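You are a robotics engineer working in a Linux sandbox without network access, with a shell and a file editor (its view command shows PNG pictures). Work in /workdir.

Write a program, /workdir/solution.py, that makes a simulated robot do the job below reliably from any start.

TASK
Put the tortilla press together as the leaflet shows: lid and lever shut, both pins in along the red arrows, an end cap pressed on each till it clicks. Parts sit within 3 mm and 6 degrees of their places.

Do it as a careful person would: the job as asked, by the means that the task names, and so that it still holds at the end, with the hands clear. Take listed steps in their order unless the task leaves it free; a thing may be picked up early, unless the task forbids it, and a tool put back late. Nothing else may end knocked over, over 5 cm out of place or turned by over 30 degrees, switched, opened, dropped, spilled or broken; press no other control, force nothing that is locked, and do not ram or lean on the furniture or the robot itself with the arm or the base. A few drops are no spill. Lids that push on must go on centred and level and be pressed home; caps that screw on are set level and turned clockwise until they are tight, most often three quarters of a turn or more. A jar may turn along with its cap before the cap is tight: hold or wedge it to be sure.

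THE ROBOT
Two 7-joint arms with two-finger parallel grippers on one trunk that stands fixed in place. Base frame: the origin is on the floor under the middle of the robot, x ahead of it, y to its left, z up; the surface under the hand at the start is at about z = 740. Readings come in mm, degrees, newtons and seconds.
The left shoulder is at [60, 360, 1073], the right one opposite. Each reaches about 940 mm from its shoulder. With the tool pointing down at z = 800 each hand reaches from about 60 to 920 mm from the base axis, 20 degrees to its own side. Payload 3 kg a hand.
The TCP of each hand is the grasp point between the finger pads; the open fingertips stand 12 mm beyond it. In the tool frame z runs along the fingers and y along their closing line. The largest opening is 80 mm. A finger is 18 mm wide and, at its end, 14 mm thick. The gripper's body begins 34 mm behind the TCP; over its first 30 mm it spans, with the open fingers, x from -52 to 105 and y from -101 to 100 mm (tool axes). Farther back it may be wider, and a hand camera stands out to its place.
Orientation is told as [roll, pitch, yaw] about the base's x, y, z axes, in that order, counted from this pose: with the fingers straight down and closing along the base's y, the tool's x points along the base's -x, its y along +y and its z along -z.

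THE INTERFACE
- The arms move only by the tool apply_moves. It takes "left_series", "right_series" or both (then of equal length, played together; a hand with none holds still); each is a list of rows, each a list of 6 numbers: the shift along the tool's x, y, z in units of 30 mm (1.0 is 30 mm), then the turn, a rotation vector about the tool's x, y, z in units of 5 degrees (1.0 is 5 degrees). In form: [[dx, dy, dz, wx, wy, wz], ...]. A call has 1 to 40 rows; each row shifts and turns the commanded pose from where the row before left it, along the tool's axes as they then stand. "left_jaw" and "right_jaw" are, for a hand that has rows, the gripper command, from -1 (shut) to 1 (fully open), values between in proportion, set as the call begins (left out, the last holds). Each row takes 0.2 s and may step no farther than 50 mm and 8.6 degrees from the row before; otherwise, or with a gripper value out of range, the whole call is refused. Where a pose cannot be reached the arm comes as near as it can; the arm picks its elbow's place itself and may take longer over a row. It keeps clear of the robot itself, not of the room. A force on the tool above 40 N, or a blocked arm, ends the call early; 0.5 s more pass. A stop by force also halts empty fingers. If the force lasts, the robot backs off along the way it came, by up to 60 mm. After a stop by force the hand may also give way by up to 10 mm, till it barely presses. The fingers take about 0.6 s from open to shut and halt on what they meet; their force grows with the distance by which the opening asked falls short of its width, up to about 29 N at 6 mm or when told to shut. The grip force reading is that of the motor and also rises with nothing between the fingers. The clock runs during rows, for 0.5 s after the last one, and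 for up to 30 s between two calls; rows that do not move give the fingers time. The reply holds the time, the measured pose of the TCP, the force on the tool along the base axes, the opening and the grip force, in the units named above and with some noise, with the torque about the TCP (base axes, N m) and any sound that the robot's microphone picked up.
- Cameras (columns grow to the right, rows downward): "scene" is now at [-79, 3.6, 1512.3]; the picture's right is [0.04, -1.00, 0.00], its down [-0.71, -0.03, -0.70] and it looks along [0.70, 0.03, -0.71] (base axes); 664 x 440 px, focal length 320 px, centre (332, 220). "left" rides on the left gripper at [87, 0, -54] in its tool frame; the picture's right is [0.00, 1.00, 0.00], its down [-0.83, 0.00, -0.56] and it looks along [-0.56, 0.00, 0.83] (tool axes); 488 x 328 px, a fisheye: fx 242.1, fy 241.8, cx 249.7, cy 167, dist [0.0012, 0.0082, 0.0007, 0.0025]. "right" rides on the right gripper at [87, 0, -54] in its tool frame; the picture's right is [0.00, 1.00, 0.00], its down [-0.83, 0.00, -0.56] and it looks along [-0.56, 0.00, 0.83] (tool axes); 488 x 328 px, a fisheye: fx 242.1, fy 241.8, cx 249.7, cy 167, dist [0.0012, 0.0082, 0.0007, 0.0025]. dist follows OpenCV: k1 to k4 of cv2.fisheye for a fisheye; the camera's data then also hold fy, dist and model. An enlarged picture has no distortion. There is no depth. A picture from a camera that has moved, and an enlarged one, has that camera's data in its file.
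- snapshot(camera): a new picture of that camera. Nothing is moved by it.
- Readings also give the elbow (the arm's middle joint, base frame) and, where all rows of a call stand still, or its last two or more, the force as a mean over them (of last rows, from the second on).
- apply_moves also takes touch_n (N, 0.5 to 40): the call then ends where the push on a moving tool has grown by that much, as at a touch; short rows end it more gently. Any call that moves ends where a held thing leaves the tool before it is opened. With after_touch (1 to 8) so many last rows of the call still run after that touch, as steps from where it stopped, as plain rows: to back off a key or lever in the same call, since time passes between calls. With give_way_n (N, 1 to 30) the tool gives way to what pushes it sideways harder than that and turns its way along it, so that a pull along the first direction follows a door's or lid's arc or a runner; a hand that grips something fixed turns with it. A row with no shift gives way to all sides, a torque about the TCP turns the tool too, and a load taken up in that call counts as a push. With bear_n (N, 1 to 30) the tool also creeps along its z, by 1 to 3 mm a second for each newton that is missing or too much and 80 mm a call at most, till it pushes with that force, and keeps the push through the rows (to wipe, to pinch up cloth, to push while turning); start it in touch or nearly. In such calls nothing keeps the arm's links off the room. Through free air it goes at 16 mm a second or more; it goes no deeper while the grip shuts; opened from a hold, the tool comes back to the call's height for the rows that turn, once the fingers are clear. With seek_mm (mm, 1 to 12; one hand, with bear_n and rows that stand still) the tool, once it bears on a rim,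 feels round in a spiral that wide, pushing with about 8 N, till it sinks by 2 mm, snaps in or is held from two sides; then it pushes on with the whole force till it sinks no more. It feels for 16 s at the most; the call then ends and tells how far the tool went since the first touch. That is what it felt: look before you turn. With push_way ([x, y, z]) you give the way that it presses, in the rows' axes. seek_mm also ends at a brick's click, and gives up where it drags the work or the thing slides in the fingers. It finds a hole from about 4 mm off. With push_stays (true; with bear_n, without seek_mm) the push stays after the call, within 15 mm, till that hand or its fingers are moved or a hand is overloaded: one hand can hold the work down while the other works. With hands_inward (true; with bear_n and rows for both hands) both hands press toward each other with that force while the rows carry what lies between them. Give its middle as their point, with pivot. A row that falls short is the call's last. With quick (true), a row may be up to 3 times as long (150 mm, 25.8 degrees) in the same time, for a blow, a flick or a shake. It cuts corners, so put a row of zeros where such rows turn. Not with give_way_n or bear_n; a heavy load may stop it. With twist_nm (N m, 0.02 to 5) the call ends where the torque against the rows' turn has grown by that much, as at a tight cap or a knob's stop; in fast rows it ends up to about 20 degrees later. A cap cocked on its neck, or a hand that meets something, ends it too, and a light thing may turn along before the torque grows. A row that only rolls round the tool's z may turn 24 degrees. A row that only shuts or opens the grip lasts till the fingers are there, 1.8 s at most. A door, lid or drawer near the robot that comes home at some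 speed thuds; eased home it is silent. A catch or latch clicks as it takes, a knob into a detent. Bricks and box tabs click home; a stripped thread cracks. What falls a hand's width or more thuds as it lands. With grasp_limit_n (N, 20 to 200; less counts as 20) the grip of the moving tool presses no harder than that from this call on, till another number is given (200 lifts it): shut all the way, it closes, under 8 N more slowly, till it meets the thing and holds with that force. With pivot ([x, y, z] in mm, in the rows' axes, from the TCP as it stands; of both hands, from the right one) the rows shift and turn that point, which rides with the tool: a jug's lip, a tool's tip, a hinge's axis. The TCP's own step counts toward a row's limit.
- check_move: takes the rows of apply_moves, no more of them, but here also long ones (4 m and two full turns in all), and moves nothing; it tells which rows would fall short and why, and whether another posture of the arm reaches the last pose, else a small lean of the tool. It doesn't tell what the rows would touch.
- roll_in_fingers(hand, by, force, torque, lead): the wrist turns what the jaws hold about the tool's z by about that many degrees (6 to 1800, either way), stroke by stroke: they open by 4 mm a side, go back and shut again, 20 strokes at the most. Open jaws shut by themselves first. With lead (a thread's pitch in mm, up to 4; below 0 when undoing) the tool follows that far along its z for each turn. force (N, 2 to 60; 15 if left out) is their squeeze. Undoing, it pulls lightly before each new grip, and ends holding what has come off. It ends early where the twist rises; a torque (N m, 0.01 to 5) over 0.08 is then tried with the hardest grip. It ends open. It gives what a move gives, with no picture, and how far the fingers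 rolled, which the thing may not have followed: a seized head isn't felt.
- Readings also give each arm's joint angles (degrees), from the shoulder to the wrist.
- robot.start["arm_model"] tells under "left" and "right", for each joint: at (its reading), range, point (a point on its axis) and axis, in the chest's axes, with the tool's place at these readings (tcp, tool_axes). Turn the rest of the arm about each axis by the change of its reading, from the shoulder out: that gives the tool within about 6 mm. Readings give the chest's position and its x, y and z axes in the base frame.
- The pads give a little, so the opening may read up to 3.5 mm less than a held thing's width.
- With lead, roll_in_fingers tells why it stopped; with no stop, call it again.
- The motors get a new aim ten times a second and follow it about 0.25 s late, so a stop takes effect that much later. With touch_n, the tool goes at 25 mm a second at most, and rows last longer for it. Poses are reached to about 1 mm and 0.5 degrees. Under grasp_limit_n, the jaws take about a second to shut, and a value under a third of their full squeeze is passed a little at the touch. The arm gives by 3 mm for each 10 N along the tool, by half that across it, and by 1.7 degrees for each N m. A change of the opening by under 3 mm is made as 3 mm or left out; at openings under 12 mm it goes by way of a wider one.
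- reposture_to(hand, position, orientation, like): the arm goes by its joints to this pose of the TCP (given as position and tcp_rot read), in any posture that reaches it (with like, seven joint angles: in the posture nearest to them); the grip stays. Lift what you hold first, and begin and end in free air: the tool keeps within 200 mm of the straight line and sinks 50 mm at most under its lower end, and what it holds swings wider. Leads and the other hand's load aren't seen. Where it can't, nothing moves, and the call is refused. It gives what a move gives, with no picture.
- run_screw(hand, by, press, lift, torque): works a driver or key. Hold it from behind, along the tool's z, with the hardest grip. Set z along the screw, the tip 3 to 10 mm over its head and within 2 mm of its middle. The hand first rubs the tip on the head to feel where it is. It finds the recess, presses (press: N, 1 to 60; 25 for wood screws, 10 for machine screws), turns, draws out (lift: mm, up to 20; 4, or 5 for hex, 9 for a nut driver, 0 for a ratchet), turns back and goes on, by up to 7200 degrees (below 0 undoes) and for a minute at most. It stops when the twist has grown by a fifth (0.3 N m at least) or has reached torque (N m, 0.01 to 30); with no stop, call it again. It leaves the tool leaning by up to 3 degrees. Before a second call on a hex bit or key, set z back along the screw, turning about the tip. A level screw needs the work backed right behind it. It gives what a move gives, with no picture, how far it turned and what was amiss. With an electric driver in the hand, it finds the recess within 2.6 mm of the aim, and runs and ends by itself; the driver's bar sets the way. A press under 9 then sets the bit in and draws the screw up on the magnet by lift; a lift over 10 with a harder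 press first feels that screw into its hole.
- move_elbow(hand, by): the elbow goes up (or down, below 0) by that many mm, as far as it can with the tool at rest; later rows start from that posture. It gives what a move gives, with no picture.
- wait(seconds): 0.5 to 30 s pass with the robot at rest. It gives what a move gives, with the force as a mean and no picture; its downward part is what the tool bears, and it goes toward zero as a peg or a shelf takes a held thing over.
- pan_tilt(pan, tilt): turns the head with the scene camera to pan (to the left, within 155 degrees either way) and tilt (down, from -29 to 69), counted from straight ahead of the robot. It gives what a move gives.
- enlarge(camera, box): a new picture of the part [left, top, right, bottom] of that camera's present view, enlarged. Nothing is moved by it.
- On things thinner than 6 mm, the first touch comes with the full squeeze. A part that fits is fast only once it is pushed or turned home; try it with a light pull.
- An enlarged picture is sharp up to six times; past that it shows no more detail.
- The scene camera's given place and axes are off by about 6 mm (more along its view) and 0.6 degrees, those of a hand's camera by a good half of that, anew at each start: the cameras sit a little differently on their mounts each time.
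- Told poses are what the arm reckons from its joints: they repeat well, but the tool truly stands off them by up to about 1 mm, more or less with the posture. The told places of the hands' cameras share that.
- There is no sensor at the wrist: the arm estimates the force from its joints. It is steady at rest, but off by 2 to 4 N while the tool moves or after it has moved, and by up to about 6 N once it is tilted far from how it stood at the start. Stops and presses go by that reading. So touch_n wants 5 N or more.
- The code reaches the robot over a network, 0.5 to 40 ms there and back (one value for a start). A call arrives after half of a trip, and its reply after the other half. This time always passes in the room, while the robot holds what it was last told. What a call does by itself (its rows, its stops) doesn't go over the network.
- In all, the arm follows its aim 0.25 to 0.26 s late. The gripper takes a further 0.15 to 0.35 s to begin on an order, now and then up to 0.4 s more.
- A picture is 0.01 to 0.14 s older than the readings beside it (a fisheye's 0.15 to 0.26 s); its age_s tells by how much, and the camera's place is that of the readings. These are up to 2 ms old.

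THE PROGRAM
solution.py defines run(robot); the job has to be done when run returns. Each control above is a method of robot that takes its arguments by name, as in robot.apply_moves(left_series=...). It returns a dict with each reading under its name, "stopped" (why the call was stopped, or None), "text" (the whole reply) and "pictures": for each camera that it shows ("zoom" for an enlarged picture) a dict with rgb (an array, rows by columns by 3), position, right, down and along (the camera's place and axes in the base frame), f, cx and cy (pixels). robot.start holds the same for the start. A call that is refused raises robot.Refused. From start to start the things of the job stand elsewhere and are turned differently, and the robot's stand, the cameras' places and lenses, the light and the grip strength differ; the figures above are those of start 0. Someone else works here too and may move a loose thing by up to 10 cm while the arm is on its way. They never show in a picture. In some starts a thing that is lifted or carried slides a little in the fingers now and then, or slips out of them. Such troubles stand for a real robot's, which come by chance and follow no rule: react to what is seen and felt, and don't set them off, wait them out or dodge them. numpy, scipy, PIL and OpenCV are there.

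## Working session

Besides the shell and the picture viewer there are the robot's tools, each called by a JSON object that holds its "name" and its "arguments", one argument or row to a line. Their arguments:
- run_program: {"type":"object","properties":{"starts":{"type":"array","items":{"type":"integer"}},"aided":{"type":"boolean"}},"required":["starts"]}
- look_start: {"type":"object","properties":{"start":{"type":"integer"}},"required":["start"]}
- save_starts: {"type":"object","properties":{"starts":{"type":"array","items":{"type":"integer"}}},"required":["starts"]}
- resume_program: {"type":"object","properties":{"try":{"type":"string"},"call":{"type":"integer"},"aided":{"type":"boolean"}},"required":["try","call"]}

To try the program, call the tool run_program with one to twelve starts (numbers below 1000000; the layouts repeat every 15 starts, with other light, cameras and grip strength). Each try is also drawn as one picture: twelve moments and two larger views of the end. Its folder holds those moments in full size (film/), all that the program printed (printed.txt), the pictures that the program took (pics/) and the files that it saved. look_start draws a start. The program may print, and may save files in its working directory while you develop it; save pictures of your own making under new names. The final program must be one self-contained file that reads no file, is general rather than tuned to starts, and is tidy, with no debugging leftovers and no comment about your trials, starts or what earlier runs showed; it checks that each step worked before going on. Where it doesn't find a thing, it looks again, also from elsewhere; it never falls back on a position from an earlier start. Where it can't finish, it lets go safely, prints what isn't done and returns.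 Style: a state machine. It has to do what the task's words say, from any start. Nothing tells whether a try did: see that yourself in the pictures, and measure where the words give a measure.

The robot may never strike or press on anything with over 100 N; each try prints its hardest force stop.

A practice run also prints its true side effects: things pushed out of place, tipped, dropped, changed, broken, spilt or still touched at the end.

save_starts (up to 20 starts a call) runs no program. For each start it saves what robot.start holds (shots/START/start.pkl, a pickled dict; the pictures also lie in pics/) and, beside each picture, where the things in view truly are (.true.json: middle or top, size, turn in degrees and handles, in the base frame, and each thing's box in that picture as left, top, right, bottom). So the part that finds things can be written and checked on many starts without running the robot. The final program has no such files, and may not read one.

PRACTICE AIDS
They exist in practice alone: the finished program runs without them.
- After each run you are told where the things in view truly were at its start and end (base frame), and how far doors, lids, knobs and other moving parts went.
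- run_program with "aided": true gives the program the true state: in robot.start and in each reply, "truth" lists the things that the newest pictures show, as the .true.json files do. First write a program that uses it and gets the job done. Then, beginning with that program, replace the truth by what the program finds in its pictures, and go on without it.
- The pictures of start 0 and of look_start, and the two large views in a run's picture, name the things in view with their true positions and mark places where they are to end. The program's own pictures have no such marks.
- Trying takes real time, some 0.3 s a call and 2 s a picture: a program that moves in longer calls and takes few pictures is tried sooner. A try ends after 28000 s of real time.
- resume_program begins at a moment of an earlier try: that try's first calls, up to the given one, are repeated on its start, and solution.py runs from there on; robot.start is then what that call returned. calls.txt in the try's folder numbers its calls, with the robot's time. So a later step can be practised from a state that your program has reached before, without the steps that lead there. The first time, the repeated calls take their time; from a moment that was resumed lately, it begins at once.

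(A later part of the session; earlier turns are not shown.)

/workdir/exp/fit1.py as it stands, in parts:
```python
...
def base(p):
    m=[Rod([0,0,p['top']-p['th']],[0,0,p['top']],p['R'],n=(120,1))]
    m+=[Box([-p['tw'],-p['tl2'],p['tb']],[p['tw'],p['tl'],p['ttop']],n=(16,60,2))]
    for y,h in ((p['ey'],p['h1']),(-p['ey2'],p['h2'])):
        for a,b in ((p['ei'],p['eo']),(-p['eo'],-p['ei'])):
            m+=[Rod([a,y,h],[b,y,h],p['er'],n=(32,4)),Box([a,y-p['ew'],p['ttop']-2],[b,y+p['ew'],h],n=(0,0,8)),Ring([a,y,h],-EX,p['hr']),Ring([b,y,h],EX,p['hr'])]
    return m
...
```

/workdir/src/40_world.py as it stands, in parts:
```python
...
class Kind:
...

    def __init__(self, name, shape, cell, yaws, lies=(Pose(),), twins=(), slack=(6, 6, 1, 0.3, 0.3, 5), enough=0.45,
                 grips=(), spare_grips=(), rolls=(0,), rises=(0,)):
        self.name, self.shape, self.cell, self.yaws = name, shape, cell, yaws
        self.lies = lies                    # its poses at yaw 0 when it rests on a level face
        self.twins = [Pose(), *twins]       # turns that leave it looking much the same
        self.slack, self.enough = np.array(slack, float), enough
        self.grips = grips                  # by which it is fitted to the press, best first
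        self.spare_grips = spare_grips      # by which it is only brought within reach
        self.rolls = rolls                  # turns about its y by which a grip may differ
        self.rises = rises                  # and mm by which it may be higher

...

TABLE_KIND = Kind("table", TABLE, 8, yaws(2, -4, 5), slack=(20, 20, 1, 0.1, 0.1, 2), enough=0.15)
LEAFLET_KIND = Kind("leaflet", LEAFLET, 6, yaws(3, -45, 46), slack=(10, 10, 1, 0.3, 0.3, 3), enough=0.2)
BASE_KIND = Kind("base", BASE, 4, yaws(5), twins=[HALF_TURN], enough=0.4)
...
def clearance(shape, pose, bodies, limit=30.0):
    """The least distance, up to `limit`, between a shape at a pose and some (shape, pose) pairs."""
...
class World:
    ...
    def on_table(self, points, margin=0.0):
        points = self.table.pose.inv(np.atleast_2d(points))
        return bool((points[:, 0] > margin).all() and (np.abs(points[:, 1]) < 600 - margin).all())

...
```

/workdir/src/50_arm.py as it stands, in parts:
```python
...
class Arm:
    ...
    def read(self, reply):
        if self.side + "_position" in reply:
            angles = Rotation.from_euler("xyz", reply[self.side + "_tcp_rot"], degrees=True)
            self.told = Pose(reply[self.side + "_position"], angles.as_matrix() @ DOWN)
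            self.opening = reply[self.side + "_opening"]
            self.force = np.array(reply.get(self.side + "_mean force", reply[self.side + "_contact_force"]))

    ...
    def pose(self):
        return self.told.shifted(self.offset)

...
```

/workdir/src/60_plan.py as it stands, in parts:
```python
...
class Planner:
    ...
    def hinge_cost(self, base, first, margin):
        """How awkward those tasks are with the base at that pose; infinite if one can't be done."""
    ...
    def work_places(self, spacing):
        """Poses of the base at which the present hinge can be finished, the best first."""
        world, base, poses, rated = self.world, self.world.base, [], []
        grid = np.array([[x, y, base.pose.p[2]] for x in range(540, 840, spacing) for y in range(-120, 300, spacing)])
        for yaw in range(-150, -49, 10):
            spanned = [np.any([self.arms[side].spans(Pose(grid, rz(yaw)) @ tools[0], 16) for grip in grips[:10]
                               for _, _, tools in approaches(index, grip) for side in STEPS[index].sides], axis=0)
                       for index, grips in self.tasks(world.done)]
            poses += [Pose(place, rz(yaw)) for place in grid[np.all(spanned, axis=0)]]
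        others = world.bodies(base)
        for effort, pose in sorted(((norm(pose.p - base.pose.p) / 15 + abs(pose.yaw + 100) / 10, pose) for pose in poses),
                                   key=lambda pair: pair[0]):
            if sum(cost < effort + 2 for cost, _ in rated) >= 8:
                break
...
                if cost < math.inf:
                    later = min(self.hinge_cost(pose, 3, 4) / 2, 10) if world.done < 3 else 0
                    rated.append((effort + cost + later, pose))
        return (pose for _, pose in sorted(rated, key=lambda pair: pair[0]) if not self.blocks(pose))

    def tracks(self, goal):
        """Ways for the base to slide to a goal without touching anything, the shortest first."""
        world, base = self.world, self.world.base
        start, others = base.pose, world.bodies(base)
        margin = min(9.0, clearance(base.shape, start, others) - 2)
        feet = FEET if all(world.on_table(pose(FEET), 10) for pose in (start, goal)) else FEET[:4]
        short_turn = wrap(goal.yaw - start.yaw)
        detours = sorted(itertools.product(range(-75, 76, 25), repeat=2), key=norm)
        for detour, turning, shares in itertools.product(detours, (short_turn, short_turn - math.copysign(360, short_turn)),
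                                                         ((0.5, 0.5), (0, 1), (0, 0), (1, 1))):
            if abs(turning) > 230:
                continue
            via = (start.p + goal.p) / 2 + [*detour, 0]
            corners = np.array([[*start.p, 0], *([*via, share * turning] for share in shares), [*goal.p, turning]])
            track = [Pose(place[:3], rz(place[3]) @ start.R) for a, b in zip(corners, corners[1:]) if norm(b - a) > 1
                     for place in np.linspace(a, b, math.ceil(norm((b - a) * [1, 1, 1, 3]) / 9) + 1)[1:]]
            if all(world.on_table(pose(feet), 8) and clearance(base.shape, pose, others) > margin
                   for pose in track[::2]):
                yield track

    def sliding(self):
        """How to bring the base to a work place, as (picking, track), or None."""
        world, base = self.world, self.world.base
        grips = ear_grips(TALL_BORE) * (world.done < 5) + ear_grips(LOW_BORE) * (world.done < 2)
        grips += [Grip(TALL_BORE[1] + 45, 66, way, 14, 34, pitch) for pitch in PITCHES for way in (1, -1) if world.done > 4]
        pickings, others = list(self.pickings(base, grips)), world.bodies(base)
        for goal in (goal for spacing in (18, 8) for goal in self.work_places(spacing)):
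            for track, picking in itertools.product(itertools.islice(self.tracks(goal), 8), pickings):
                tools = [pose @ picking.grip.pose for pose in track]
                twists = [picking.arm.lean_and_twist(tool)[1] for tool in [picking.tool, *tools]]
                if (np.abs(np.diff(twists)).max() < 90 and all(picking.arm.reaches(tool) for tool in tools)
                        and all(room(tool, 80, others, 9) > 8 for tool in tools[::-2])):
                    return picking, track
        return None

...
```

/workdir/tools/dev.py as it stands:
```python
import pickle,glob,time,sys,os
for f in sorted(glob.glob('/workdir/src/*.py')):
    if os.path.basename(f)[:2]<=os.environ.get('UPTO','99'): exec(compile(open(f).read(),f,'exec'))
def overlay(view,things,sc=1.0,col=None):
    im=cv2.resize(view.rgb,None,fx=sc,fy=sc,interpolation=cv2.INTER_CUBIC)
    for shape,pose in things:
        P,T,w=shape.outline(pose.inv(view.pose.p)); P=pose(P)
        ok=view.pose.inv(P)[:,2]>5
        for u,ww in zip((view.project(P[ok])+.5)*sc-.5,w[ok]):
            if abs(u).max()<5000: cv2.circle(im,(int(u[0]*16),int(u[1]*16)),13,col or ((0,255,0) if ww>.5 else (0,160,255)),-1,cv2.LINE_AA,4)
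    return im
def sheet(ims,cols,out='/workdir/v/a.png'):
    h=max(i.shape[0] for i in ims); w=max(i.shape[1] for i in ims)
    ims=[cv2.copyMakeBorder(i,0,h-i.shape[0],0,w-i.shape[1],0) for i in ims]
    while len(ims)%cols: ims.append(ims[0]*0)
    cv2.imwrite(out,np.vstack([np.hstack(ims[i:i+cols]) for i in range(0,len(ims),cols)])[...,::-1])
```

```bash
cd /workdir && python3 - <<'E'
p='src/40_world.py'; s=open(p).read()
s=s.replace("slack=(6, 6, 1, 0.3, 0.3, 5), enough=0.45","slack=(6, 6, 0.2, 0.03, 0.03, 5), enough=0.45")
s=s.replace("slack=(20, 20, 1, 0.1, 0.1, 2)","slack=(20, 20, 0.1, 0.01, 0.01, 2)").replace("slack=(10, 10, 1, 0.3, 0.3, 3)","slack=(10, 10, 0.2, 0.03, 0.03, 3)")
open(p,'w').write(s)
p='src/60_plan.py'; s=open(p).read()
s=s.replace('''            if world.on_table(pose(FEET[:4]), 25) and clearance(base.shape, pose, others, 11) > 10:
                cost = self.hinge_cost(pose, world.done, 4)
''','''            gap = clearance(base.shape, pose, others, 20) if world.on_table(pose(FEET[:4]), 25) else 0
            if gap > 7:
                cost = self.hinge_cost(pose, world.done, 4) + 100 / gap - 5
''')
s=s.replace('''    def tracks(self, goal):
        """Ways for the base to slide to a goal without touching anything, the shortest first."""''','''    def tracks(self, goal, margin):
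        """Ways for the base to slide to a goal without touching anything, the shortest first."""''')
s=s.replace("margin = min(9.0, clearance(base.shape, start, others) - 2)","margin = min(margin, *(clearance(base.shape, pose, others) - 1 for pose in (start, goal)))")
s=s.replace('''        for goal in (goal for spacing in (18, 8) for goal in self.work_places(spacing)):
            for track, picking in itertools.product(itertools.islice(self.tracks(goal), 8), pickings):
''','''        places = ((goal, margin) for spacing, margin in ((18, 12), (8, 5))
                  for goal in itertools.islice(self.work_places(spacing), 12))
        for goal, margin in places:
            for track, picking in itertools.product(itertools.islice(self.tracks(goal, margin), 8), pickings):
''')
open(p,'w').write(s)
E
rm data/w_*; (timeout 550 python3 exp/t5.py 0 1 2 3 4 5 6 7 > /tmp/a.txt 2>&1 &  timeout 550 python3 exp/t5.py 8 9 10 11 12 13 14 > /tmp/b.txt 2>&1; wait); cat /tmp/a.txt /tmp/b.txt | cut -c1-200
```

```text
0 edge 528 -> [666.  60.] -100 grip y-100 n16l 3.6s c0 | lid l r0/0 s0 y12 w-1 p0 | pin r r0/0 s8 | cap l r0/0 s0 c0 | lever r r0/0 s0 y85 w-1 p0 | pin r r-15/0 s8 | cap l r0/0 s0 3.9s
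1 edge 557 -> [666.  42.] -110 grip y-100 n54l 2.5s c1 | lid l r0/0 s0 y12 w1 p0 | pin r r0/0 s8 | cap l r0/0 s0 c0 | lever r r0/0 s0 y70 w1 p10 | pin r r0/0 s8 | cap l r0/0 s0 2.6s
2 edge 534 -> [666. 114.] -100 grip y-100 n36l 5.4s c5 | lid l r0/0 s0 y12 w1 p0 | pin r r0/-4 s28 | cap l r0/0 s0 c0 | lever r r0/0 s0 y115 w1 p30 | pin r r0/0 s8 | cap l r0/0 s0 5.8s
3 edge 533 -> [630. 114.] -120 grip y-100 n20l 4.2s c0 | lid l r0/0 s0 y12 w1 p0 | pin r r0/0 s8 | cap l r0/0 s0 -> [648. 114.] -100 grip y-100 n8l 4.7s c0 | HANDOVER (7.0, 130.0, 0.0 | -90.0, 0.0, 90
4 edge 538 -> [666.  78.] -110 grip y-100 n12l 2.6s c1 | lid l r0/0 s0 y12 w1 p0 | pin r r0/0 s8 | cap l r0/0 s0 c0 | lever r r0/0 s0 y100 w-1 p0 | pin r r0/0 s8 | cap l r0/0 s0 2.8s
5 edge 530 -> [666.  60.] -100 grip y-100 n60l 3.0s c3 | lid l r0/0 s0 y12 w1 p0 | pin r r0/0 s8 | cap l r0/0 s0 c0 | lever r r0/0 s0 y85 w-1 p0 | pin r r0/0 s8 | cap l r0/0 s0 3.3s
6 edge 633 -> [720.  60.] -100 grip y-100 n22l 0.3s c46 | lid l r0/0 s0 y12 w1 p10 | pin r r0/-14 s28 | cap l r0/4 s0 -> [738.  60.] -110 grip y-100 n4l 0.6s c0 | lever r r0/0 s0 y85 w-1 p0 | pin r r0
7 edge 531 -> [648.  60.] -100 grip y-100 n58l 4.5s c3 | lid l r0/0 s0 y12 w1 p0 | pin r r0/0 s8 | cap l r0/0 s0 c0 | lever r r0/0 s0 y85 w-1 p0 | pin r r0/0 s8 | cap l r0/0 s0 4.7s
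8 edge 534 -> [648.  96.] -100 grip y-100 n8l 4.1s c0 | lid l r0/0 s0 y12 w1 p0 | pin r r0/0 s8 | cap l r0/0 s0 c0 | lever r r0/0 s0 y85 w1 p0 | pin r r0/0 s8 | cap l r0/0 s0 4.4s
9 edge 532 -> [666.  96.] -110 grip y-100 n18l 4.1s c4 | lid l r0/0 s0 y12 w1 p0 | pin r r0/0 s8 | cap l r0/0 s0 c0 | lever r r-10/0 s0 y70 w-1 p0 | pin r r0/0 s8 | cap l r0/0 s0 4.5s
10 edge 563 -> [684.  78.] -100 grip y-100 n58l 4.7s c7 | lid l r0/0 s0 y12 w1 p0 | pin r r0/-4 s28 | cap l r0/0 s0 c0 | lever r r0/0 s0 y85 w-1 p0 | pin r r0/0 s8 | cap l r0/0 s0 5.0s
11 edge 530 -> [648.  78.] -100 grip y-100 n10l 3.4s c2 | lid l r0/0 s0 y12 w1 p0 | pin r r0/0 s8 | cap l r0/0 s0 c0 | lever r r0/0 s0 y85 w-1 p0 | pin r r0/0 s8 | cap l r0/0 s0 3.6s
12 edge 562 -> [666.  60.] -110 grip y-100 n40l 2.9s c0 | lid l r0/0 s0 y12 w1 p0 | pin r r0/0 s8 | cap l r0/0 s0 c0 | FERRY | pin r r0/0 s8 | cap l r0/0 s0 3.2s
13 edge 533 -> [630. 132.] -120 grip y-100 n52l 5.4s c0 | lid l r0/0 s0 y12 w-1 p0 | pin r r0/0 s8 | cap l r0/0 s0 c0 | lever r r0/0 s0 y85 w-1 p0 | pin r r0/0 s8 | cap l r0/0 s0 5.6s
14 edge 528 -> [666. 150.] -90 grip y-100 n18l 3.5s c42 | lid l r0/0 s0 y12 w1 p0 | pin r r0/-20 s28 | cap l r0/0 s0 -> [702. 150.] -90 grip y-100 n4l 4.8s c0 | lever r r0/0 s0 y115 w-1 p20 | pin r r-
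```

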